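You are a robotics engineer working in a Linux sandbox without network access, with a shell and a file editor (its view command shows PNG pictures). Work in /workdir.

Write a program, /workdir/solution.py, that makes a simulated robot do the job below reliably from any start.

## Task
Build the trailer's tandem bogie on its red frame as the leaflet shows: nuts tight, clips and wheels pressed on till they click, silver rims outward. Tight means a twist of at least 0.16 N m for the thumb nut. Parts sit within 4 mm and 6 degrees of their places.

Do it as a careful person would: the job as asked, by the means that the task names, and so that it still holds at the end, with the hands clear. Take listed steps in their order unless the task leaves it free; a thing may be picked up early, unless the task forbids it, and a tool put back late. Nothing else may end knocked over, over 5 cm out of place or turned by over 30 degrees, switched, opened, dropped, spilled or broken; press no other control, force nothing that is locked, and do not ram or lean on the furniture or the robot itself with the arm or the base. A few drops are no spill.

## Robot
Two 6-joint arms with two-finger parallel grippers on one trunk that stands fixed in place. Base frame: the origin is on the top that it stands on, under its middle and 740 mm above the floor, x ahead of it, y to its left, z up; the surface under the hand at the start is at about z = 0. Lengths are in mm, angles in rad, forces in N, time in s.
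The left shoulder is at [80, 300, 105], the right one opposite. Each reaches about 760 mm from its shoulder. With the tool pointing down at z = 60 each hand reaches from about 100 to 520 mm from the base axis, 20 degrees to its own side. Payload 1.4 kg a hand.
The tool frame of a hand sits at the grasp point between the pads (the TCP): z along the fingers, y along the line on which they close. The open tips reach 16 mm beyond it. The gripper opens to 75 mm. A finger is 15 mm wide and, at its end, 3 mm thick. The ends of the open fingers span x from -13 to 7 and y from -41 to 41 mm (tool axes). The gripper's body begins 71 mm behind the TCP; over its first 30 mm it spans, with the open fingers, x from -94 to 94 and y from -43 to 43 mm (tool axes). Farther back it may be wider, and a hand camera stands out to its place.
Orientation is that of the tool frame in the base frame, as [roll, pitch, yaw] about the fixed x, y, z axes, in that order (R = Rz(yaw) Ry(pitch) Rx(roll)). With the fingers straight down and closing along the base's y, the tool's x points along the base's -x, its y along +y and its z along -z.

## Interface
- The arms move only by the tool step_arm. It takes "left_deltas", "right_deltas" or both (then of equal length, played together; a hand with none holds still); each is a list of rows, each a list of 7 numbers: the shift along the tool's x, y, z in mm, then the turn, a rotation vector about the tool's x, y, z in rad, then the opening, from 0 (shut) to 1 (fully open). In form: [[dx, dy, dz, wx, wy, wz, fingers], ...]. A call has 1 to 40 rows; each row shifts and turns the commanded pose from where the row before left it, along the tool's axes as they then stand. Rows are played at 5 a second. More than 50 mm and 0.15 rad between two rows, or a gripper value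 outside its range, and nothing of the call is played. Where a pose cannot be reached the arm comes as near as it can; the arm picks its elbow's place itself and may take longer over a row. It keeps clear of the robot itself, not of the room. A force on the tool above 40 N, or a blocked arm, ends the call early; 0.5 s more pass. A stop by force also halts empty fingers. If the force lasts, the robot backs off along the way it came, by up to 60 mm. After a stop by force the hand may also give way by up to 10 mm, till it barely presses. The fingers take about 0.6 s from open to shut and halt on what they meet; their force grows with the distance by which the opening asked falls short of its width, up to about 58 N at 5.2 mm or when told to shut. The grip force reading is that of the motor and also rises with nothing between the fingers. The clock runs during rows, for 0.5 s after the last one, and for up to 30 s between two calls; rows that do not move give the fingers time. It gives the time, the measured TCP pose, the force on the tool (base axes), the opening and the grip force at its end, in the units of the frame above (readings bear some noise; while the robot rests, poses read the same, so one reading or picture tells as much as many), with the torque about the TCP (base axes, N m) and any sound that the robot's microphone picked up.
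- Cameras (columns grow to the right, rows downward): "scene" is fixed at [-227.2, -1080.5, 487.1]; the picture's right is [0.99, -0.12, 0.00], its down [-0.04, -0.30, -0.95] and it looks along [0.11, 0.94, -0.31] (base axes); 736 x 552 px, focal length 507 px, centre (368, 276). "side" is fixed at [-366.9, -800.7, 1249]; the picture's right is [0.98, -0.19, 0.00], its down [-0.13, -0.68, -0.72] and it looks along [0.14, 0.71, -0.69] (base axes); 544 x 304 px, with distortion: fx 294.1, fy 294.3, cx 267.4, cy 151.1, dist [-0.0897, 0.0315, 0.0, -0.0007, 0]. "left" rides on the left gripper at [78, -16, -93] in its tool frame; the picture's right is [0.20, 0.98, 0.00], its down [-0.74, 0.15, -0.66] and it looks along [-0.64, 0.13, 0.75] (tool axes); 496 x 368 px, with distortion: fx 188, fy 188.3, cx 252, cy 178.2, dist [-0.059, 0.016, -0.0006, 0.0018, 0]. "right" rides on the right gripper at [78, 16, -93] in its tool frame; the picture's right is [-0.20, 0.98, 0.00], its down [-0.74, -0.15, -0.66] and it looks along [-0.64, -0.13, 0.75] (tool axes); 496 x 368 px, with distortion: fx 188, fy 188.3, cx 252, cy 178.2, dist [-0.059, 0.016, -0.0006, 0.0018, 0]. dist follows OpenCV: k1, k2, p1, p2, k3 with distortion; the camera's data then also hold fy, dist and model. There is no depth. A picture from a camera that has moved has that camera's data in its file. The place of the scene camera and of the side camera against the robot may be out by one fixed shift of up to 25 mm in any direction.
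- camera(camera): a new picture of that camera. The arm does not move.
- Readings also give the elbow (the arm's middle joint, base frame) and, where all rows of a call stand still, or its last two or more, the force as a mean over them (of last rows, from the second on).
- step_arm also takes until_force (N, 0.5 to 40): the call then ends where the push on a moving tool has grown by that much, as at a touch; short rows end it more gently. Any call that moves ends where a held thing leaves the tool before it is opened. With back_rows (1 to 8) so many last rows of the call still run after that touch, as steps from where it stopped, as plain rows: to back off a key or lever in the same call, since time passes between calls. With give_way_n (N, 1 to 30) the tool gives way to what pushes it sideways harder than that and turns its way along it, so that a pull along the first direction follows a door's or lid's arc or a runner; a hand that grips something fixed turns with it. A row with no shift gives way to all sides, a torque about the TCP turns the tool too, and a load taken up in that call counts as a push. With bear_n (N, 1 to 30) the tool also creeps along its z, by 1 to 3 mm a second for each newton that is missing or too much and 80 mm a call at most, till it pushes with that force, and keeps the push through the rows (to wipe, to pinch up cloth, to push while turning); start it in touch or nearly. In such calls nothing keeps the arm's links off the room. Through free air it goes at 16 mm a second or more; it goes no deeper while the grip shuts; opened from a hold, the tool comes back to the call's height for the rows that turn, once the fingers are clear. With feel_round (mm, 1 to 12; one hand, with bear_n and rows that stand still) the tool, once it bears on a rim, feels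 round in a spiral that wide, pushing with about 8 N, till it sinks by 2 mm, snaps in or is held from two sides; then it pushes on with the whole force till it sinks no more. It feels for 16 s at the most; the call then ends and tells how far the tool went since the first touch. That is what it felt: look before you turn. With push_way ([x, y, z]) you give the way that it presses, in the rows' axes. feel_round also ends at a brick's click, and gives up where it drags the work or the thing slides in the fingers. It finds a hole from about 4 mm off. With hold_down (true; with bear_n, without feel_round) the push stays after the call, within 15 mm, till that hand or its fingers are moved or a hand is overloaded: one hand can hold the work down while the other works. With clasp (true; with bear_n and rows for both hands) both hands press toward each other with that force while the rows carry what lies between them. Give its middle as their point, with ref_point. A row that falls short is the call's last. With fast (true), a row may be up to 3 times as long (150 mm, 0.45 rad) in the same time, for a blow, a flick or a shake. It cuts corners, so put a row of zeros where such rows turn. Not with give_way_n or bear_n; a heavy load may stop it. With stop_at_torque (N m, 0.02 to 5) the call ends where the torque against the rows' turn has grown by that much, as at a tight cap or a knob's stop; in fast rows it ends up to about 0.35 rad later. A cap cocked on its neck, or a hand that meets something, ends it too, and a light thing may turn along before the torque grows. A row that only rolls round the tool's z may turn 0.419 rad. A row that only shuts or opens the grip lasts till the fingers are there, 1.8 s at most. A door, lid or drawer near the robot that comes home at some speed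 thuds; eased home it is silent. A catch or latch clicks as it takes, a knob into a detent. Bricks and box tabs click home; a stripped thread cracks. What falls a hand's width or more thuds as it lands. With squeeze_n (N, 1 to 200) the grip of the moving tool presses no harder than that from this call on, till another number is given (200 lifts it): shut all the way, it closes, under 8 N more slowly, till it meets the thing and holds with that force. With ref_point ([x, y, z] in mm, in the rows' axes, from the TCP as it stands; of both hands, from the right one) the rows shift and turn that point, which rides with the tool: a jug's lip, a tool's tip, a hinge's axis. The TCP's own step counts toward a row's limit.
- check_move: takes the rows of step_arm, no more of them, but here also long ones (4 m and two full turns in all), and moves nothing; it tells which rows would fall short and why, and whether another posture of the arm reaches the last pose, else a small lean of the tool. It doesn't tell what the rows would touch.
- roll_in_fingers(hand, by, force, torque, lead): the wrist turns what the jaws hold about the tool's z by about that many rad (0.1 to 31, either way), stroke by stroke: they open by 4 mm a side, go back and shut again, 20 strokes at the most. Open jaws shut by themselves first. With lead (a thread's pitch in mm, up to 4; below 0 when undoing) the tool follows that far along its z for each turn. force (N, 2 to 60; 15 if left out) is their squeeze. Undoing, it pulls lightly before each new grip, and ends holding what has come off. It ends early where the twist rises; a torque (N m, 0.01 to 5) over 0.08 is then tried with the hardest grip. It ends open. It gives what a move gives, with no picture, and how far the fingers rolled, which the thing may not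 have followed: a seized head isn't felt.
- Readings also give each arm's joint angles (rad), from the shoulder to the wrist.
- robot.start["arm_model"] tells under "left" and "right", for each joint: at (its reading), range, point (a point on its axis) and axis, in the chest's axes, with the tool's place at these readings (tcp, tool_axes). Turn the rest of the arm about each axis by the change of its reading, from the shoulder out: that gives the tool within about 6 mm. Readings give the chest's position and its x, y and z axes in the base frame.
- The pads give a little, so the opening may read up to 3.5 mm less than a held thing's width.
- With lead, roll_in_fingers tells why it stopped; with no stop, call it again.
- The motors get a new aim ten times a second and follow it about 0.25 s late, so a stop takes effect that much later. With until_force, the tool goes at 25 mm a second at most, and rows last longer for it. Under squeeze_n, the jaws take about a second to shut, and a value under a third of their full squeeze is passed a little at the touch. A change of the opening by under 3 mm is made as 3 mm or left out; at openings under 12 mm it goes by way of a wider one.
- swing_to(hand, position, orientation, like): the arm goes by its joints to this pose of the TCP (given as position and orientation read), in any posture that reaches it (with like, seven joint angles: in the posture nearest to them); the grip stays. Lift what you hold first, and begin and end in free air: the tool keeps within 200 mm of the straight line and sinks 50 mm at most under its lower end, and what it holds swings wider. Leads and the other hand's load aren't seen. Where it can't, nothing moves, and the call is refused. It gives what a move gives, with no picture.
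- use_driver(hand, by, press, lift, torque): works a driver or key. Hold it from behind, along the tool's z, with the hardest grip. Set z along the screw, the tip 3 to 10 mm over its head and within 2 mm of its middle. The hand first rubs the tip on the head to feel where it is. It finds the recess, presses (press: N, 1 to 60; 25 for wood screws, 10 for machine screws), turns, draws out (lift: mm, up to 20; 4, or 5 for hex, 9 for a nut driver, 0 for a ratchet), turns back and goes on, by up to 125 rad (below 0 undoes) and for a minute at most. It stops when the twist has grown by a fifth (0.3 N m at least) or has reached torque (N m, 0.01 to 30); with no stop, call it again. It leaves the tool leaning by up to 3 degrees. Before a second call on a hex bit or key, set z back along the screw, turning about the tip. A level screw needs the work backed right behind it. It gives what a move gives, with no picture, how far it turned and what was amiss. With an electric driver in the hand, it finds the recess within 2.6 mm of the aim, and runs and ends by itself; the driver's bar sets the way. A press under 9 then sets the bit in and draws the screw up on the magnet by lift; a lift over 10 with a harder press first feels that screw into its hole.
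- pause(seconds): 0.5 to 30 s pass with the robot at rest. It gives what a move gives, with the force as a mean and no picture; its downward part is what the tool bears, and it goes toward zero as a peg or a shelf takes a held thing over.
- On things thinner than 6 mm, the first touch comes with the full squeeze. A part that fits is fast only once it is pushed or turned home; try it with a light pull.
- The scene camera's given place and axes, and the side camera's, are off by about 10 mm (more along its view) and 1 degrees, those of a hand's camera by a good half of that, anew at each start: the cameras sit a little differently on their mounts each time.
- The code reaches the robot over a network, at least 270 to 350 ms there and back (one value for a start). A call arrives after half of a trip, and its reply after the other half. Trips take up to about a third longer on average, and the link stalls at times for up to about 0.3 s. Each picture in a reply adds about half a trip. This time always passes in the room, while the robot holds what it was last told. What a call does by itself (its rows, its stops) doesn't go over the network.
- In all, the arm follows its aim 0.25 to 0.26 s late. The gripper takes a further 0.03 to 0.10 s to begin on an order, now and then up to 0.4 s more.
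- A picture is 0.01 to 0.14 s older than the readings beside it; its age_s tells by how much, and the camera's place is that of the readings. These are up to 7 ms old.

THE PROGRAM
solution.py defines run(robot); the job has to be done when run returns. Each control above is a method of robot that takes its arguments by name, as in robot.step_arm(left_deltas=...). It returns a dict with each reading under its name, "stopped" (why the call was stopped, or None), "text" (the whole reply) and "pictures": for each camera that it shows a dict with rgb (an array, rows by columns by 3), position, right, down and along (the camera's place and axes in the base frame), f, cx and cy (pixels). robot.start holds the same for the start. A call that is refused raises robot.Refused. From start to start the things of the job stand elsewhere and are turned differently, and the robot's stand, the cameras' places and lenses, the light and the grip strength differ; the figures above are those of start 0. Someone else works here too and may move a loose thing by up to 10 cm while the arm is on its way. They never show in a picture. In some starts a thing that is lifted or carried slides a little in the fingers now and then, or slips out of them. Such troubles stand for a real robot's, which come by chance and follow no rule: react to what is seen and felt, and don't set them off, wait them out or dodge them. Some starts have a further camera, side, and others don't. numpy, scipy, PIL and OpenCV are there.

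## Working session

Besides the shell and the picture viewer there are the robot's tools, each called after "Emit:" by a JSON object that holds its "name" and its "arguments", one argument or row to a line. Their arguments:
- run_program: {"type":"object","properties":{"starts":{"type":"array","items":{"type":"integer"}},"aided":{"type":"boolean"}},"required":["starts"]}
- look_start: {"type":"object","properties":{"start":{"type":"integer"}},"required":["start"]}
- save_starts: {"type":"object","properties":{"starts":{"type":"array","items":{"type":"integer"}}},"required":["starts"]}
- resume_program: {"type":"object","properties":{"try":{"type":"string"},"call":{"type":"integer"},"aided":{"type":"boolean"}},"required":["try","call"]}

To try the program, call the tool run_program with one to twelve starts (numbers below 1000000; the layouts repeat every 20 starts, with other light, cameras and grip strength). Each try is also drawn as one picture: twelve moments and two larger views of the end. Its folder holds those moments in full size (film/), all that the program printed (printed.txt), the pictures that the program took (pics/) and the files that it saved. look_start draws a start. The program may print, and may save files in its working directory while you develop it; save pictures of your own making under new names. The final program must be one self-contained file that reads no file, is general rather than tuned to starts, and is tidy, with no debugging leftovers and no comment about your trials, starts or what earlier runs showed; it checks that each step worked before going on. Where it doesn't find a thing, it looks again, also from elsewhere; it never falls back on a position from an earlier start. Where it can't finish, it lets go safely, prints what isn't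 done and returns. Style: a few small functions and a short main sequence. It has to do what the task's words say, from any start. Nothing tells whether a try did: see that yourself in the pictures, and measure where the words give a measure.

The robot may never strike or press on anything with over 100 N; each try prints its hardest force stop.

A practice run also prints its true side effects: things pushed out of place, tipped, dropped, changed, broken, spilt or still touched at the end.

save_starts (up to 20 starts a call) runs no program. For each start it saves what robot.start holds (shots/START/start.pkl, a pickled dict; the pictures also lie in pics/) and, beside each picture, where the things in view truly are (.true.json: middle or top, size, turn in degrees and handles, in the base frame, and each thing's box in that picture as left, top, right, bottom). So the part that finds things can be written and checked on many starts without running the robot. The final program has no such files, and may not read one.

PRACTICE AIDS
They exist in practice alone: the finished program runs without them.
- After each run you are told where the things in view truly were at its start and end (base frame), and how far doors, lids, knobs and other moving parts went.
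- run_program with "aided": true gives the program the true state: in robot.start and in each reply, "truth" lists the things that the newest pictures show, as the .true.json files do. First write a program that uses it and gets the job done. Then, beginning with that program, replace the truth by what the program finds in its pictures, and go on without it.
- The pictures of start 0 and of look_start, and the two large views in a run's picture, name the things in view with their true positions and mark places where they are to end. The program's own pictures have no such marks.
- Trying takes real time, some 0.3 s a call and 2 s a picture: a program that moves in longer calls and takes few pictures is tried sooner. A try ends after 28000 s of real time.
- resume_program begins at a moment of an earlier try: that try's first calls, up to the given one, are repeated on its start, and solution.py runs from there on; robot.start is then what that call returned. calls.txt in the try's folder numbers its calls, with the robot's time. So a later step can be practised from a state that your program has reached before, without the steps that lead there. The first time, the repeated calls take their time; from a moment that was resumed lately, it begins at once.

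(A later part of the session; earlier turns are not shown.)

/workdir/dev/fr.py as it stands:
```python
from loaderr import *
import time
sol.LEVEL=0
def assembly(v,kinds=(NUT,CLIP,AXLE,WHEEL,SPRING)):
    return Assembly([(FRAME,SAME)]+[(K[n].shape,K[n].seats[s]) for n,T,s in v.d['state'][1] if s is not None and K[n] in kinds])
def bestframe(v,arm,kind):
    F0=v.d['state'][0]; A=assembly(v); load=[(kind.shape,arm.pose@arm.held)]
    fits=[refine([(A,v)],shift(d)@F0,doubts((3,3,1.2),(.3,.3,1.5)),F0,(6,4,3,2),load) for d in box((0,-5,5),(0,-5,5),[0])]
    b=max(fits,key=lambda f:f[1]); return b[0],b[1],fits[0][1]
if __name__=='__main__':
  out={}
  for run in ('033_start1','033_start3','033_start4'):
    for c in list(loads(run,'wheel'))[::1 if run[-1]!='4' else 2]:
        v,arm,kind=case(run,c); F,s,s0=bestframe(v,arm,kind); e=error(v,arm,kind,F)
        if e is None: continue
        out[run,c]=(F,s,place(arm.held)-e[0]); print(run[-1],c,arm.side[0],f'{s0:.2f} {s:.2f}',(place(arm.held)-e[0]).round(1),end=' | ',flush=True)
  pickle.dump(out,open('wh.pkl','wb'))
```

```bash
cd /workdir; ls dev runs | head -120; cat dev/lg.sh 2>/dev/null || cat lg.sh
```

```text
dev:
V24.pkl
X0.pkl
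__pycache__
base.py
build.py
cal0.pkl
cal11.pkl
cal14.pkl
cal15.pkl
cal18.pkl
cal2.pkl
cal5.pkl
cal6.pkl
cal8.pkl
calfit.py
cam.py
config.json
crop.py
debug.py
det.py
e1.py
ed.py
fin.pkl
fits.pkl
fr.py
fr0.pkl
fr2.py
geo.py
h0.pkl
h1.pkl
held.py
hx.py
insp.py
iw.py
kin.py
lab.py
lay.png
lay2.py
layouts.py
lg.sh
loaderr.py
mk.py
mkheld.py
o0.txt
o1.txt
parts0.pkl
parts11.pkl
parts14.pkl
parts15.pkl
parts18.pkl
parts2.pkl
parts5.pkl
parts6.pkl
parts8.pkl
plan.py
runlab.py
self.pkl
selfc.py
show.py
sol.py
t.py
t2.py
v.png
v2.png
vis.py
wh.pkl
wh.py
wp.py
xarm.py
xlib.py

runs:
002_start0
003_start0
004_start0
004_start7
005_start0
006_start0
007_start0
007_start11
007_start14
007_start15
007_start18
007_start2
007_start5
007_start6
007_start8
008_start0
009_start0
010_start0
011_start0
012_start0
013_start0
014_start0
015_start0
016_start0
017_start0
018_start0
019_start0
020_start0
021_start0
022_start0
023_start0
024_start0
025_start0
026_start0
027_start0
027_start11
027_start5
028_start0
029_start0
030_start0
031_start0
032_start0
033_start0
033_start1
033_start13
033_start16
033_start3
#!/bin/sh
# lg.sh run start from to [level2]
awk -v a=$3 -v b=$4 -v l=${5:-1} '{n=$1; gsub(/[^0-9]/,"",n); d=gsub(/\./,".",$1); if (n+0>=a && n+0<=b && d<l) print}' /workdir/runs/$1_start$2/log.txt | grep -v " frame 0\.[5678]\|checkpoint\|TEXT head pan, tilt: [^|]*$\|TEXT stops so far[^|]*$\|TEXT head pan, tilt: [^|]*| stops so far[^|]*$" | sed 's/  */ /g; s/\[ /[/g; s/; the commanded pose is now the measured one//' | cut -c1-${W:-190}
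```

View /workdir/start0/pics/000_scene.png

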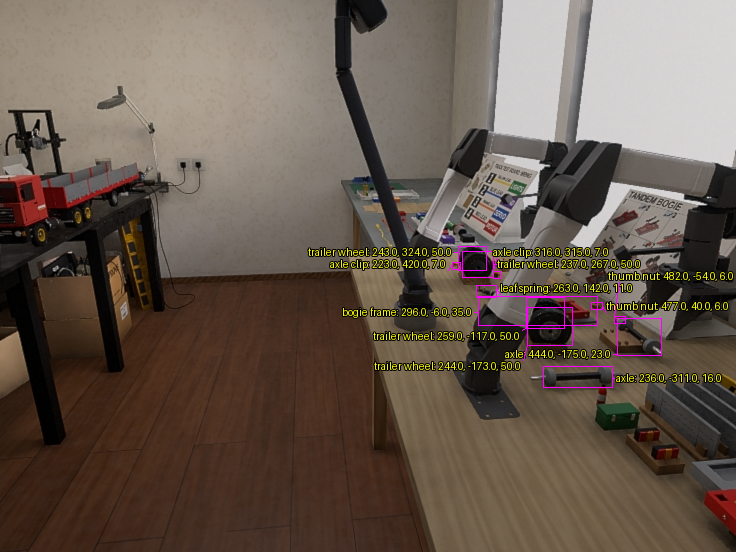

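```bash
cd /workdir/dev && W=170 ./lg.sh 033 1 0 3000 | tail -n 150
```

```text
[692] TROUBLE the clip has moved
[694] choose clip [[9.0, 2.2], [19.8, 11.3]] stops 0
[698] inspect clip right (211.5,-19.9,7.2 yaw -110 z [-0.0, -0.0, 1.0]) 0.84 [0.3 0.9 0.9]
[698] choose clip [[9.0, 2.2], [19.8, 11.3]] stops 0
[703] hover clip 0.71 [-0.6 0.6 -0.2] [-0.1 0.1 -0.6] (210.4,-22.9,19.8 yaw -110 z [0.11, 0.32, -0.94])
[710] gripped -0.4 23.0 [-3.9 0. 1. ]
[710] drop inf 21.3 (260.0,50.0,7.5 yaw 0 z [0.0, 0.0, 1.0]) 0.0
[713] load 0.5 0.58 [8.6 0. 0.3] [0.1 31. -0. ] 23.0
[721] choose clip [[9.0, 2.3], [19.8, 11.3]] stops 0
[725] inspect clip right (254.8,49.8,6.8 yaw 0 z [0.0, 0.0, 1.0]) 0.82 [3.7 0.3 -0.7]
[725] choose clip [[9.0, 2.3], [19.8, 11.3]] stops 0
[730] hover clip 0.64 [0.7 0.1 0. ] [-0.1 0.1 -0.6] (251.7,49.8,19.4 yaw -180 z [0.34, 0.0, -0.94])
[737] gripped 0.0 23.0 [-2.1 0. 1.3]
[742] load 0.63 0.5 [-0. -0.1 -0. ] [-0. 1.4 -0. ] 23.0
[749] led in clip 0 0 8.7 [-1. -0.9 2.6] [0.3, -0.1, 6.9] (433.0,-106.6,79.3 yaw -89 z [-0.0, 0.36, -0.93])
[753] load 0.61 0.51 [0. -0.1 -0. ] [0. -0.1 0. ] 23.0
[762] led in clip 0 1 8.4 [-0.8 -0.4 2.4] [2.3, 1.8, 7.3] (432.8,-105.8,79.6 yaw -89 z [-0.0, 0.36, -0.93])
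[771] TEXT stops so far: 1, the hardest at 40 N | stopped in row 1 (right hand): the force on the tool passed its limit at 40 N (the readings are from after the stop)
[771] TROUBLE stopped in row 1 (right hand): the force on the tool passed its limit at 40 N (the readings are from after the stop)
[773] drop 19.7 24.0 (270.0,50.0,7.5 yaw 0 z [0.0, 0.0, 1.0]) 0.0
[777] load 0.58 0.39 [0.3 -0. 0.1] [0. 0.7 0. ] 23.0
[783] led in clip 0 0 6.1 [0.2 -0. -0.2] [0.6, -0.7, 2.0] (433.2,-105.9,80.2 yaw -89 z [-0.0, 0.37, -0.93])
[784] pressed 14 -8.1 [0.1 -3.4] [0.9, -0.9, 7.7]
[785] TROUBLE the clip doesn't snap
[787] drop 27.3 23.6 (270.0,50.0,7.5 yaw 0 z [0.0, 0.0, 1.0]) 0.0
[790] load 0.56 0.42 [-0.2 0.1 0. ] [-0. 1.2 0. ] 23.0
[800] choose clip [[11.5, 5.1], [35.6, 14.3]] stops 0
[800] route 16 17.0
[807] inspect clip left (267.6,46.3,5.5 yaw 1 z [-0.0, 0.0, 1.0]) 0.91 [-1.1 -1.2 -2. ]
[807] choose clip [[11.7, 5.4], [35.9, 14.6]] stops 0
[811] hover clip 0.51 [0.3 -0.1 -0.2] [0.1 -0.1 1.6] (260.7,46.2,17.8 yaw -179 z [0.64, 0.01, -0.77])
[818] gripped -0.3 23.0 [-0.9 0. 0.4]
[826] load 0.61 0.55 [1.1 0.2 -0. ] [-0.1 -0.4 0. ] 23.0
[842] led in clip 0 0 0.1 [0. 0. 0.1] [3.4, -2.8, 1.9] (433.6,-92.8,73.8 yaw 91 z [0.01, -0.63, -0.78])
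[846] TEXT heard: snap | stops so far: 1, the hardest at 40 N
[846] pressed 27 -9.2 [-2.4 5. ] [1.8, -1.6, 21.7]
[851] SEATED clip 0 0.78 [0. -0.2 -0.3] [-1.1 -0.2 0. ]
[851] choose clip [[13.4]] stops 0
[851] route 0 18.0
[858] inspect clip right (342.4,36.2,7.5 yaw -95 z [-0.0, 0.0, 1.0]) 0.7 [1. 0.6 -1.4]
[858] choose clip [[13.5]] stops 0
[865] hover clip 0.0 [0. 0. 0.] [0. 0. 0.] (342.3,35.1,20.5 yaw -95 z [0.01, 0.17, -0.98])
[865] TROUBLE the clip has moved
[867] choose clip [[15.8]] stops 720
[868] route 12 17.0
[873] inspect clip left (343.5,37.1,7.0 yaw -96 z [0.0, 0.0, 1.0]) 0.75 [1.1 0.9 -0.5]
[873] choose clip [[15.5]] stops 720
[878] hover clip 0.83 [-1.6 0.2 -0.5] [0.1 -0.1 -0.7] (344.5,37.0,20.0 yaw 174 z [-0.0, -0.0, -1.0])
[886] gripped 1.9 13.1 [-0.1 0. 1.9]
[886] drop inf 15.5 (200.0,20.0,7.5 yaw 0 z [0.0, 0.0, 1.0]) 0.0
[889] load 0.7 0.9 [-0.6 0.2 -0.3] [-0. 1.7 0.1] 13.1
[899] choose clip [[3.8]] stops 0
[899] route 15 18.0
[905] inspect clip right (198.4,24.0,7.2 yaw 178 z [-0.0, 0.0, 1.0]) 0.8 [-1.3 0.6 -0.3]
[905] choose clip [[3.5]] stops 0
[910] hover clip 0.83 [-0.5 -0.7 -0.3] [-0.1 0. 0.5] (199.4,23.9,20.2 yaw 178 z [0.0, -0.0, -1.0])
[917] gripped -1.3 23.2 [-0.7 0. -1.1]
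[925] load 0.64 0.62 [0.1 0. -0.3] [0. -1.9 0. ] 23.2
[934] led in clip 1 0 0.7 [-0.5 -0.7 0.7] [1.4, 0.7, 4.5] (329.9,-100.5,71.8 yaw -89 z [-0.0, -0.05, -1.0])
[936] TEXT heard: snap | stops so far: 1, the hardest at 40 N
[936] pressed 19 -1.3 [-1.2 0. ] [-3.6, -1.5, 15.0]
[941] SEATED clip 1 0.83 [0.5 0.4 -0.2] [-0.4 -0.1 -0.2]
[941] choose wheel [[15.4, 4.2, 1.6, 1.2], [16.3, 4.2, 1.6, 1.2], [0.9, 0.2, 60.0, 9.6], [0.9, 0.2, 60.0, 9.6]] stops 0
[947] inspect wheel right (295.2,-372.6,47.4 yaw -23 z [-0.39, -0.92, -0.0]) 0.55 [0.1 -6. -0.3]
[947] shine -0.38 -0.47 0.96 (295.2,-372.6,47.4 yaw -23 z [-0.39, -0.92, -0.0])
[947] choose wheel [[15.4, 4.2, 1.6, 1.2], [16.3, 4.2, 1.6, 1.2], [0.9, 0.2, 60.0, 9.6], [0.9, 0.2, 60.0, 9.6]] stops 0
[952] hover wheel 0.48 [0.2 0.2 -0.2] [-0.4 0.2 -0.7] (286.3,-368.8,82.9 yaw 157 z [0.16, -0.07, -0.98])
[959] gripped -0.8 26.0 [-0.2 0. -0.2]
[965] load 0.38 0.4 [0.1 -0.1 -0.9] [0.3 -0.5 -0. ] 26.0
[980] led in wheel 1 0 25.1 [-1.3 -25.1 -1.6] [3.0, -1.8, -2.1] (320.1,-139.6,92.3 yaw -179 z [0.17, 0.0, -0.99])
[985] load 0.44 0.45 [-0.5 -0.1 -0.1] [-0.2 0.2 0.1] 25.8
[1002] led in wheel 1 1 25.0 [-0.8 -25. -2. ] [-0.8, -2.9, -2.1] (319.8,-139.6,92.2 yaw -179 z [0.17, 0.0, -0.99])
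[1012] load 0.42 0.44 [-0.5 -0.1 0.3] [-0.1 0.3 0.3] 25.8
[1028] led in wheel 1 2 25.2 [-0.8 -25.2 -0.6] [2.1, -2.5, 0.1] (319.5,-139.3,92.5 yaw -179 z [0.17, 0.0, -0.99])
[1033] load 0.43 0.37 [0.1 -0.1 -0. ] [-0. 0. 0.3] 25.8
[1050] led in wheel 1 3 24.1 [0.2 -24.1 -1. ] [-1.2, -5.2, -1.7] (319.4,-139.2,91.9 yaw -179 z [0.17, 0.0, -0.98])
[1054] load 0.45 0.43 [-0.3 -0.1 0.2] [-0.2 0.1 0.3] 25.8
[1070] led in wheel 1 4 25.3 [-1.5 -25.3 0.6] [-1.9, -3.4, -4.3] (319.1,-139.2,92.2 yaw -178 z [0.17, -0.0, -0.98])
[1074] load 0.44 0.41 [0.1 -0. -0. ] [-0.1 0.1 0.2] 25.8
[1085] led in wheel 1 5 24.8 [-0.7 -24.8 -2.2] [-2.0, -2.7, -4.4] (319.0,-139.0,92.6 yaw -178 z [0.18, -0.01, -0.98])
[1088] TROUBLE the wheel doesn't go on
[1090] drop inf 13.4 (180.0,40.0,43.0 yaw 60 z [0.87, -0.5, 0.0]) 0
[1090] route 39 25.0
[1092] load 0.46 0.4 [-0. 0. -0.5] [0.2 -0.5 0.1] 25.8
[1104] choose wheel [[60.0, 4.0, 1.6, 1.2], [16.3, 4.0, 1.6, 1.2], [0.9, 1.3, 1.5, 1.1], [0.9, 1.3, 60.0, 9.8]] stops 0
[1109] inspect wheel right (317.0,-313.5,48.8 yaw -22 z [-0.38, -0.93, -0.0]) 0.54 [0.2 -0.1 0.3]
[1109] shine -0.06 -0.27 0.26 (317.0,-313.5,48.8 yaw -22 z [-0.38, -0.93, -0.0])
[1109] choose wheel [[60.0, 4.0, 1.6, 1.2], [16.3, 4.0, 1.6, 1.2], [0.9, 1.3, 1.5, 1.1], [0.9, 1.3, 60.0, 9.8]] stops 0
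[1112] hover wheel 0.63 [-0.2 0.6 0.3] [0.5 -0.2 0.7] (306.2,-309.1,83.9 yaw 158 z [0.32, -0.13, -0.94])
[1119] gripped -1.4 25.5 [0.2 0. -0.6]
[1128] load 0.65 0.43 [0.1 0.1 -0.9] [-0.7 -0.2 0. ] 25.5
[1154] led in wheel 0 0 -1.1 [-0.6 1.1 -1.3] [-3.2, -3.6, -1.9] (423.8,-138.0,92.0 yaw -179 z [0.34, -0.02, -0.94])
[1156] pinch right 28.2 -25 17.0 (446.1,-122.8,73.4 yaw -179 z [0.42, -0.01, -0.91])
[1172] TEXT heard: snap | stops so far: 1, the hardest at 40 N
[1173] pinched 25 55.2 ['snap', '']
[1176] SEATED wheel 0 0.57 [0.2 -0.2 -0.4] [0.6 0. 0. ]
[1176] choose wheel [[4.2, 1.6, 1.2], [4.2, 1.6, 1.2], [1.3, 1.6, 1.1]] stops 0
[1176] route 0 17.0
[1182] inspect wheel left (327.9,149.1,49.1 yaw -166 z [-0.25, 0.97, 0.0]) 0.54 [-0.2 -0.2 -0. ]
[1182] shine 0.48 -0.3 0.58 (327.9,149.1,49.1 yaw -166 z [-0.25, 0.97, 0.0])
[1182] choose wheel [[3.9, 1.3, 0.9], [3.9, 1.3, 0.9], [1.6, 1.3, 0.8]] stops 0
[1188] inspect wheel left (314.7,205.0,48.8 yaw -166 z [-0.24, 0.97, 0.0]) 0.56 [0.1 -0.1 -0.3]
[1188] shine 0.73 -0.37 0.6 (314.7,205.0,48.8 yaw -166 z [-0.24, 0.97, 0.0])
[1188] choose wheel [[3.9, 1.3, 0.9], [3.9, 1.3, 0.9], [1.6, 1.3, 0.8]] stops 0
[1192] hover wheel 0.61 [-0.4 0. 0.2] [0.1 -0. 0.5] (316.6,146.2,84.2 yaw -166 z [0.33, 0.08, -0.94])
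[1202] gripped -1.9 25.5 [1.7 0. 0.6]
[1207] load 0.59 0.44 [-0.8 -0.2 -0.5] [0.6 -0.2 0.3] 25.5
[1222] led in wheel 3 0 22.1 [-0.8 22.1 0.3] [-0.9, 3.1, 2.2] (317.3,3.8,90.4 yaw -179 z [0.35, 0.01, -0.94])
[1232] load 0.59 0.43 [-0.3 -0. -0.3] [0. -0.3 0.2] 25.5
[1243] led in wheel 3 1 20.3 [-1.1 20.3 0. ] [-1.5, 3.5, 0.1] (317.0,4.7,91.1 yaw -179 z [0.34, 0.01, -0.94])
[1249] load 0.59 0.46 [-0.1 0. 0.2] [0. -0.9 0.1] 25.5
[1267] led in wheel 3 2 19.4 [-1.5 19.4 0.3] [1.9, 0.5, 4.4] (317.5,4.8,92.0 yaw -179 z [0.33, 0.01, -0.94])
[1276] load 0.55 0.46 [-0. -0. -0.3] [-0. 0.2 0.1] 25.5
[1290] led in wheel 3 3 21.5 [-1.3 21.4 -0.6] [2.2, -0.1, 4.5] (317.2,4.8,92.2 yaw -178 z [0.33, 0.01, -0.94])
[1300] load 0.54 0.5 [-0. 0. 0.1] [0. 0.1 0.1] 25.5
[1320] led in wheel 3 4 0.5 [0.4 0.5 -0.6] [-1.0, 2.5, -2.4] (316.7,4.5,92.3 yaw -178 z [0.34, 0.01, -0.94])
[1322] pinch left 26.8 -15 13.2 (338.1,-10.6,69.4 yaw -179 z [0.26, 0.0, -0.96])
[1339] TEXT heard: snap | stops so far: 1, the hardest at 40 N
[1340] pinched 25 55.9 ['snap', '']
[1343] SEATED wheel 3 0.46 [-0.4 0.1 0.1] [-0.5 -0. 0. ]
[1343] choose wheel [[3.9, 1.4], [1.6, 1.3]] stops 0
[1347] hover wheel 0.55 [0.4 -0.3 -0.1] [-0.1 -0. -1.7] (303.4,202.2,83.9 yaw -166 z [0.33, 0.08, -0.94])
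[1357] gripped -1.1 25.5 [1.4 0. 0.4]
[1362] load 0.47 0.37 [-0.1 -0.2 -0. ] [0.5 -0. 0.1] 25.5
[1378] led in wheel 2 0 0.5 [0.2 0.5 -0.3] [-2.5, 3.4, -2.6] (422.1,6.7,94.3 yaw -179 z [0.34, 0.01, -0.94])
[1380] pinch left 30.0 -20 15.0 (443.9,-8.5,72.0 yaw -179 z [0.34, 0.0, -0.94])
[1381] route 17 19.0
[1400] TEXT heard: snap | stops so far: 1, the hardest at 40 N
[1401] pinched 25 55.4 ['snap', '']
[1404] SEATED wheel 2 0.44 [0. -0.2 -0.7] [-1.4 -0.1 -0.6]
[1404] choose wheel [[1.6]] stops 0
[1405] route 1 18.0
[1411] inspect wheel right (177.5,40.4,41.5 yaw 66 z [0.92, -0.4, 0.0]) 0.58 [-2.8 1.6 -1.5]
[1411] shine 0.46 0.0 0.58 (177.5,40.4,41.5 yaw 66 z [0.92, -0.4, 0.0])
[1411] choose wheel [[1.3]] stops 0
[1417] hover wheel 0.57 [0.2 -0.4 -0.5] [0.1 0.2 -1.4] (180.5,47.2,77.0 yaw -114 z [0.07, 0.16, -0.98])
[1425] gripped -5.0 25.5 [-1.9 0. 2. ]
[1434] load 0.63 0.48 [0.5 0.2 -1.3] [-0.8 -0.2 0.1] 25.5
[1434] frame 0.38 [1.2 -0.8 -1.1] [-0.1 -0.1 -0.6]
[1452] led in wheel 1 0 24.2 [-0.5 -24.2 -1.7] [-0.7, -2.6, -0.2] (323.5,-137.7,94.2 yaw -180 z [0.49, -0.01, -0.87])
[1461] load 0.66 0.54 [0.5 -0. -0.6] [0. 0.2 0.1] 25.5
[1480] led in wheel 1 1 20.3 [-0.2 -20.3 -0.8] [0.6, -2.8, 2.8] (324.6,-138.7,92.8 yaw -179 z [0.5, -0.01, -0.87])
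[1485] load 0.65 0.54 [0.1 -0.1 -0.1] [0.1 0.5 -0. ] 25.5
[1506] led in wheel 1 2 -0.7 [0. 0.7 -1.1] [3.3, 0.7, 1.7] (325.0,-139.2,92.4 yaw -179 z [0.5, -0.0, -0.86])
[1508] pinch right 26.7 -5 13.2 (343.0,-123.9,67.1 yaw -179 z [0.09, 0.0, -1.0])
[1527] pinched 25 55.0 ['', '']
[1528] TEXT heard: snap | stops so far: 1, the hardest at 40 N
[1529] pinched 35 54.7 ['', '', 'snap', '']
[1532] SEATED wheel 1 0.49 [0.7 -0.3 -1. ] [-0.4 0.1 0.6]
[1533] route 0 17.0
```

```bash
cd /workdir/dev && cat runlab.py held.py selfc.py lay2.py | cut -c1-260
```

```text
from lab import *
import os,re
def pics(run):
    fs=sorted(glob.glob(f'/workdir/runs/{run}/v*.pkl'),key=lambda f:int(re.findall(r'v(\d+)\.pkl',f)[0]))
    return {int(re.findall(r'v(\d+)\.pkl',f)[0]):f for f in fs}
def rawpic(f):
    d=pickle.load(open(f,'rb')); d['pic']['rgb']=cv2.imdecode(d['pic']['rgb'],1); return d
def view(run,call):
    d=rawpic(pics(run)[call]); a=Mechanism(d['side']); a.adjust(d['errors']); a.mount=d['mount']; a.wood=list(d['wood'])
    v=View(a,d['pic'],d['q'],d['opening']); v.d=d; K={k.name:k for k in KINDS}
    v.things=[] if d['state'] is None else [(FRAME,d['state'][0])]+[(K[n].shape,T) for n,T,_ in d['state'][1]]
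    v.load=[(K[d['held'][0]].shape,a.tool(v.q)@d['held'][1])] if d['held'] else []
    return v
def rsurvey(run):
    D=[rawpic(f) for f in list(pics(run).values())[:2*len(SURVEY)]]; arms={s:Mechanism(s) for s in('left','right')}; A=list(arms.values())
    V=[View(arms[d['side']],d['pic'],d['q'],d['opening']) for d in D]; f=f'/workdir/runs/{run}/cal.pkl'
    if not os.path.exists(f):
        F=calibrate(A,V); pickle.dump(([(a.errors,a.mount) for a in A],F),open(f,'wb'))
    cal,F=pickle.load(open(f,'rb'))
    for a,(e,m) in zip(A,cal): a.adjust(e); a.mount=m
    for v in V: v.develop()
    truth=[]
    for d in D:
        for t in d['truth'] or []:
            if not any(t['name']==u['name'] and length(np.array(t['centre'])-u['centre'])<3 for u in truth): truth.append(t)
    return A,V,F,truth
if __name__=='__main__':
    run=[r for r in sorted(os.listdir('/workdir/runs')) if r.startswith(sys.argv[1])][0]; ims=[]; P=pics(run)
    for a in sys.argv[2:]:
        c=min(P,key=lambda k:abs(k-int(a.split(':')[0]))); v=view(run,c)
        im=draw(v,[] if ':n' in a else v.things+v.load,sc=2 if ':z' in a else 1,roi=(272,204,272,190) if ':z' in a else None,gam=.7)
        cv2.putText(im,str(c),(5,15),0,.5,(0,255,255)); ims.append(im)
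    sheet(ims,2 if len(ims)<5 else 3)
from fr import *
W={**pickle.load(open('h0.pkl','rb')),**pickle.load(open('h1.pkl','rb'))}
def test(measure,names,spread,verbose=False,every=1):
  rng=np.random.default_rng(0)
  for name in names:
    R=[]; t=time.time()
    for (run,c),(n,h) in [w for w in W.items() if w[1][0]==name][::every if name!='wheel' else 2]:
        v,arm,kind=case(run,c); arm.held=arm.held.copy(); arm.held[[0,2],3]=h[[0,2]]+rng.uniform(-spread,spread,2); arm.held[1,3]=0; h0=arm.held
        measure(arm,v); e=(place(arm.held)-h)[[0,2]]; R.append(e)
        if verbose and length(e)>2: print('   ',run[-2:],c,e.round(1),(place(h0)-h)[[0,2]].round(1))
    R=np.array(R); print(name,len(R),'mean',R.mean(0).round(1),'sd',R.std(0).round(1),'>2:',(length(R)>2).sum(),'>3:',(length(R)>3).sum(),round((time.time()-t)/len(R),2),flush=True)
def multi(arm,view,pen=.006,step=3,n=2):
    shape,own=arm.part.kind.shape,copy(view); own.pose=arm.mount
    near=np.arange(-n,n+1)*step
    guesses=[climb(shape,arm.held,[own],doubts((3,.2,2),(.1,7,.1))),*shift(box(near,[0],near))@arm.held]
    fits=[refine([(shape,own)],T,doubts((3,.3,3),(.5,3,.5)),arm.held,(4,3,2,2,2)) for T in guesses]
    arm.held=max(fits,key=lambda f:f[1]-pen*length(place(f[0])-place(arm.held)))[0]
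if __name__=='__main__':
    test(eval(sys.argv[1]),sys.argv[3].split(',') if len(sys.argv)>3 else K,float(sys.argv[2]),len(sys.argv)>3)
from lab import *
import re
out=pickle.load(open('/workdir/runs/028_start0/log.pkl','rb'))
G,B=pickle.load(open('self.pkl','rb'))
a=Arm.__new__(Arm); Mechanism.__init__(a,'left')
if __name__=='__main__':
    import collections
    print(collections.Counter(re.sub(r'[\d.]+','#',t['text'])[:110] for _,_,t in out).most_common(6))
    def gaps(q):
        poses=[a.base@T for T in chain(q)]
        balls=apply(poses[-1],[place(a.mount),-90*Z,0*Z,[-80,0,-90],[-44,0,-166],[-44,0,-240]]); s,e=place(poses[1])[...,None,:],place(poses[2])[...,None,:]
        return np.stack([to_segment(balls,s,e),to_segment(balls,s*[1,1,0],s),to_segment(balls,0*Z,400*Z)],1)
    g,b=gaps(G),gaps(B); print('good min\n',g.min(0).round(),'\n',np.percentile(g,1,axis=0).round())
    print('folding bad',np.sort(a.folding(B)).round(1)); print('good',np.percentile(a.folding(G),[50,80,90,95,99,100]))
    print((B[a.folding(B)<2]/DEG).round()[:30]); print(place(a.tool(B[a.folding(B)<2])).round()[:30].tolist())
from lab import *
import json
def things(s):
    out=[]
    for f in glob.glob(f'/workdir/shots/{s}/pics/*.true.json'):
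        j=json.load(open(f)); j=j if isinstance(j,list) else j.get('things',j)
        for t in j:
            if 'centre' in t and not any(t['name']==u['name'] and length(np.array(t['centre'])-u['centre'])<3 for u in out): out.append(t)
    return out
if __name__=='__main__':
  ims=[]
  for s in (0,4,8,11,2,14):
    im=np.full((440,330,3),255,np.uint8); px=lambda P:(np.c_[600-P[:,0],520-P[:,1]][:,::-1]*[.34,.7]).astype(np.int32); px=lambda P:(np.c_[P[:,0]-40,440-P[:,1]]*.5).astype(np.int32)
    for t in things(s):
        sx,sy,sz=t['size']; 
        if 'trailer wheel' in t['name']: continue
        T=lying(*t['centre'][:2],t['yaw']*DEG); cv2.polylines(im,[px(apply(T,np.array([[1,1,0],[1,-1,0],[-1,-1,0],[-1,1,0]])*[sx/2,sy/2,0]))],True,(0,0,255) if 'frame' in t['name'] else (0,130,0) if 'cradle' in t['name'] else (0,0,0))
        if 'frame' in t['name']:
            for a in(1,-1):
                for y in AXLES: cv2.polylines(im,[px(apply(T,np.array([[59*a,y-27,0],[59*a,y+27,0],[120*a,y+27,0],[120*a,y-27,0]])))],True,(255,0,0))
    cv2.putText(im,str(s),(5,15),0,.5,(0,0,0)); ims.append(im)
  sheet(ims,3); print([t for t in things(4) if 'cradle' in t['name'] or 'rest' in t['name']])
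```

```bash
cd /workdir/dev && cat iw.py insp.py fr2.py fr.py lab.py plan.py det.py | cut -c1-300
```

```text
from insp import *
ims=[]; R=[]
for run in ('033_start1','033_start3','033_start4'):
    for c,cs,kind,side,p,q,p0,t,tr in inspections(run):
        if kind is not WHEEL: continue
        V=[view(run,k) for k in cs]; own=min([x for x in V[0].things if x[0] is WHEEL.shape],key=lambda x:length(place(x[1])-p0)); scr=[x for x in V[0].things if x is not own and length(place(x[1])-p0)<x[0].radius+90]
        f=examine(kind,place(own[1]),V,scr,6+kind.shape.radius/8,[own[1]]); g=fit_pose(kind,shift(t-place(own[1]))@own[1],V,scr,False)
        print(run[9:],c,side[0],(p0-t).round(1),(place(f.pose)-t).round(1),round(f.quality,2),(place(g.pose)-t).round(1),round(g.quality,2))
        if (run[9:],c) in (('4',860),('1',947),('3',798)): ims+=[draw(v,[(kind.shape,f.pose)],sc=2.5,roi=(150,150),gam=.6,screens=scr) for v in V]
sheet(ims[::2]+ims[1::2],3)
from fr import *
import re
def inspections(run):
    L=open(f'/workdir/runs/{run}/log.txt').read(); P=pics(run); keys=list(P); M=None
    for c in keys[22:]:
        d=pickle.load(open(P[c],'rb'))
        if M is None and any('frame' in x['name'] for x in d['truth']): M=align(d['state'][0],d['truth']); M=lying(M[0,3],M[1,3],np.arctan2(M[1,0],M[0,0])); break
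    for m in re.finditer(r'\[(\d+)\] inspect (.*?) (left|right) \(([^,]*),([^,]*),(\S*) .*?\) (\S+) \[(.*?)\]',L):
        c=int(m[1]); cs=[keys[keys.index(c)-1],c]; tr=[x for k in cs for x in pickle.load(open(P[k],'rb'))['truth'] if x['name']==TN[m[2]]]
        if not tr: continue
        p=np.array([float(x) for x in m.group(4,5,6)]); C=apply(M,[x['centre'] for x in tr]); k=length(C-p).argmin()
        yield c,cs,K[m[2]],m[3],p,float(m[7]),p-np.array(m[8].split(),float),C[k],tr[k]
if __name__=='__main__':
  R={}
  for run in sys.argv[1:]:
    for c,cs,kind,side,p,q,p0,t,tr in inspections(run):
        R.setdefault(kind.name,[]).append(p-t)
        if length(p-t)>3.5 or q<.5: print(run[9:],c,kind.name,side[0],t.round(0),tr['tilt'],(p-t).round(1),q)
  for n,r in R.items(): print(n,len(r),np.median(r,0).round(1),(np.median(abs(r-np.median(r,0)),0)*1.5).round(1))
from fr import *
out={}
for run in sys.argv[1:]:
    log_=open(f'/workdir/runs/{run}/log.txt').read(); good=None; row=[]
    for c,f in pics(run).items():
        if f'[{c}] frame' not in log_: continue
        v=view(run,c); fr=[x for x in v.d['truth'] if 'frame' in x['name']]
        if not fr: row.append(f'{c}:notruth'); continue
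        if good is None: M=align(v.d['state'][0],v.d['truth']); M=lying(M[0,3],M[1,3],np.arctan2(M[1,0],M[0,0])); good=1
        F0=M@lying(*fr[0]['centre'][:2],fr[0]['yaw']*DEG); F0=F0 if F0[:3,0]@v.d['state'][0][:3,0]>0 else F0@turn(Z,np.pi)
        A=assembly(v); fit=lambda T,S=A:refine([(S,v)],T,doubts((3,3,1.2),(.3,.3,1.5)),F0,(6,4,3,2,2),v.load)
        T,s,H=fit(F0); T2,s2,_=fit(F0@shift(15*Y)); T3,s3,_=fit(F0@shift(30*X))
        out[run,c]=(s,s2,s3,difference(T,F0),length(place(T2)-place(T)),likeness(FRAME,np.array([T,T2,T3]),[v]),v.arm.side)
        if s<.52: row.append(f'{c}{v.arm.side[0]}:{s:.2f}/{s2:.2f} {difference(T,F0)[:3].round(0)}')
    S=np.array([o[:3] for k,o in out.items() if k[0]==run]); D=np.array([o[3] for k,o in out.items() if k[0]==run]); L=np.array([o[5] for k,o in out.items() if k[0]==run])
    print(run,len(S),np.percentile(S,[5,50,95],axis=0).T.round(2).tolist(),'like',np.percentile(L,[5,50,95],axis=0).T.round(2).tolist(),D[:,:3].std(0).round(1),(D[:,3:].std(0)/DEG).round(1)); print('   ',*row[:14],flush=True)
from loaderr import *
import time
sol.LEVEL=0
def assembly(v,kinds=(NUT,CLIP,AXLE,WHEEL,SPRING)):
    return Assembly([(FRAME,SAME)]+[(K[n].shape,K[n].seats[s]) for n,T,s in v.d['state'][1] if s is not None and K[n] in kinds])
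def bestframe(v,arm,kind):
    F0=v.d['state'][0]; A=assembly(v); load=[(kind.shape,arm.pose@arm.held)]
    fits=[refine([(A,v)],shift(d)@F0,doubts((3,3,1.2),(.3,.3,1.5)),F0,(6,4,3,2),load) for d in box((0,-5,5),(0,-5,5),[0])]
    b=max(fits,key=lambda f:f[1]); return b[0],b[1],fits[0][1]
if __name__=='__main__':
  out={}
  for run in ('033_start1','033_start3','033_start4'):
    for c in list(loads(run,'wheel'))[::1 if run[-1]!='4' else 2]:
        v,arm,kind=case(run,c); F,s,s0=bestframe(v,arm,kind); e=error(v,arm,kind,F)
        if e is None: continue
        out[run,c]=(F,s,place(arm.held)-e[0]); print(run[-1],c,arm.side[0],f'{s0:.2f} {s:.2f}',(place(arm.held)-e[0]).round(1),end=' | ',flush=True)
  pickle.dump(out,open('wh.pkl','wb'))
import sys,time,pickle,glob; sys.path.insert(0,'/workdir/dev')
from sol import *
import sol
np.set_printoptions(precision=2, suppress=True, linewidth=200)
def sheet(ims, cols, f='/workdir/dev/v.png'):
    h = max(i.shape[0] for i in ims); w = max(i.shape[1] for i in ims); o = np.zeros((h * ((len(ims) + cols - 1) // cols), w * cols, 3), np.uint8)
    for k, i in enumerate(ims): o[k // cols * h:k // cols * h + i.shape[0], k % cols * w:k % cols * w + i.shape[1]] = i if i.ndim==3 else i[...,None]
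    cv2.imwrite(f, o)
def draw(v, items=(), sc=1, roi=None, screens=(), img=None, gam=1):
    im = v.rgb[:, :, ::-1] if img is None else img
    if gam!=1: im=(255*(im/255)**gam).astype(np.uint8)
    im = cv2.resize(im, None, fx=sc, fy=sc, interpolation=cv2.INTER_CUBIC); U=[]
    for m, T in items:
        uv = outline(m, T, v, screens)[1]; U.append(v.pixels(place(inv(v.pose)@T)))
        for p in uv: cv2.circle(im, tuple(int(round(x)) for x in (p + .5) * sc - .5), 1 if sc>7 else 0, (0, 255, 0), -1)
    if roi is not None:
        c = U[0] if len(roi) == 2 else roi[2:]
        im = cv2.getRectSubPix(im, (int(roi[0] * sc), int(roi[1] * sc)), tuple(float(int(x * sc)) for x in c))
    return im[::-1, ::-1].copy()
def oldlog(path):
    L=pickle.load(open(path,'rb')); arms={s:Mechanism(s) for s in('left','right')}
    V=[View(arms[e[1]],e[3],arms[e[1]].read_joints(e[4])[1],e[4][e[1]+'_opening']) for e in L if e[0]=='pic']
    for v,e in zip(V,[e for e in L if e[0]=='pic']): v.tag=e[2]
    return arms,V,L[-1][1]
STARTS=[0,2,5,6,8,11,14,15,18]
def survey(s):
    import os
    arms,V,truth=oldlog(f'/workdir/runs/007_start{s}/log.pkl'); A=list(arms.values()); f=f'/workdir/dev/cal{s}.pkl'
    if not os.path.exists(f):
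        F=calibrate(A,V); pickle.dump(([(a.errors,a.mount) for a in A],F),open(f,'wb'))
    cal,F=pickle.load(open(f,'rb'))
    for a,(e,m) in zip(A,cal): a.adjust(e); a.mount=m
    for v in V: v.develop()
    return A,V,F,truth
def painted(v):
    col=np.array([[0,0,255],[0,0,0],[255,128,0],[255,255,255],[0,255,255],[0,128,255]],float); im=np.full(v.rgb.shape,(60,110,60),float)
    for k in (2,0,1,3,4,5):
        w=((v.maps[k]+100.)/200*v.clear)[...,None]; im=im*(1-w)+w*col[k]
    return im.astype(np.uint8)
def align(F,truth):
    tr=[x for x in truth if 'frame' in x['name']][0]; c=[F@turn(Z,k*np.pi)@inv(lying(*tr['centre'][:2],tr['yaw']*DEG)) for k in(0,1)]
    return max(c,key=lambda T:T[0,0])
TN={'leaf spring':'leaf spring','washer':'clamp washer','thumb nut':'thumb nut','axle':'axle','clip':'axle clip','wheel':'trailer wheel'}
def tilt(T): return round(np.degrees(np.arccos(np.clip(T[2,2],-1,1))))
from lab import *
sol.LEVEL=int(sys.argv[2]) if len(sys.argv)>2 else 0
K={k.name:k for k in KINDS}
def offline(s):
    A,V,F,truth=survey(s); PP,H=pickle.load(open(f'parts{s}.pkl','rb')); b=Bench.__new__(Bench); b.arms=[]
    for a in A:
        a.__class__=Arm; a.part=a.held=None; a.q=mirrored(a,PARK); b.arms.append(a)
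    b.frame=F; b.parts=[Part(K[n],T,q) for n,T,q in PP]; b.shunned=[]; b.mistaken=[]; b.busy=None; b.terrain=carve(V)
    for x in b.things(): b.forget(*x)
    open_up(b.terrain)
    for part in b.parts:
        if part.kind is WHEEL and (part.pose[1,2]>0)!=(part.pose[1,3]>0): part.pose=part.pose@FLIP
    return b
def tl(T): return round(np.degrees(np.arccos(min(1,-T[2,2]))))
if __name__=='__main__':
  for s in (STARTS[int(sys.argv[1][1])::2] if sys.argv[1][0]=='h' else [int(sys.argv[1])]):
    b=offline(s); print('START',s); t0=time.time()
    for kind in KINDS:
        out=[]; t=time.time()
        for n in range(10):
            if not b.free_seats(kind): break
            try:
                part,arm,tool,w=choose_pick(b,kind); b.busy=arm; arm.part,arm.held,arm.grasp=part,inv(tool@shift(PAD)@turn(X,-w.slant)@shift(-PAD))@part.pose,w
                seat,T=choose_drop(b,arm); arm.part=None; out.append(f'{arm.side[0]}{tl(tool)}>{tl(T)}'+('*' if seat is None else ''))
                if seat is None: part.pose=levelled(kind,T@arm.held)
                else:
                    part.seat=seat; b.move_frame(b.frame)
                    if kind is NUT: a,ts=choose_stroke(b,part); out[-1]+=f' stroke {a.side[0]}{tl(ts[0])} {(len(ts)-1)*7.5}'
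                    if kind is WHEEL: a,T=choose_pinch(b,part); out[-1]+=f' pinch {a.side[0]}{tl(T)}'
            except Trouble as e:
                out.append(str(e)); arm.part=None
                for p,k in zip(b.loose(kind),b.free_seats(kind)): p.seat=k
                b.move_frame(b.frame); break
        print(f'  {kind.name[:6]:6s} {time.time()-t:.1f}s',' | '.join(out))
from lab import *
for s in STARTS[int(sys.argv[1])::2]:
    A,V,F,truth=survey(s); M=align(F,truth); others=[(FRAME,F)]; print('start',s)
    for k in (WHEEL,AXLE,SPRING,CLIP,NUT,WASHER):
        t=time.time(); P=find_parts(k,V,others,len(k.seats)+1); tr=[x for x in truth if x['name']==TN[k.name]]; C=apply(M,[x['centre'] for x in tr]); out=[]
        for p in P:
            j=length(C-place(p.pose)).argmin(); d=place(p.pose)-C[j]; tl=tilt(p.pose); tl=min(tl,180-tl) if k.round else tl
            out.append(f"{p.quality:.2f}"[1:]+(f" {length(d[:2]):.0f},{d[2]:.0f}"+(f" t{tl}/{tr[j]['tilt']}" if abs(tl-(90 if k in(WHEEL,AXLE) else tr[j]['tilt']))>3 else '') if length(d)<25 else f"X{place(p.pose).round().astype(int)}"))
        print(f'  {k.name[:6]:6s} {time.time()-t:.0f}s',len(tr),' | '.join(out)); others+=[(k.shape,p.pose) for p in P[:len(k.seats)]]
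```

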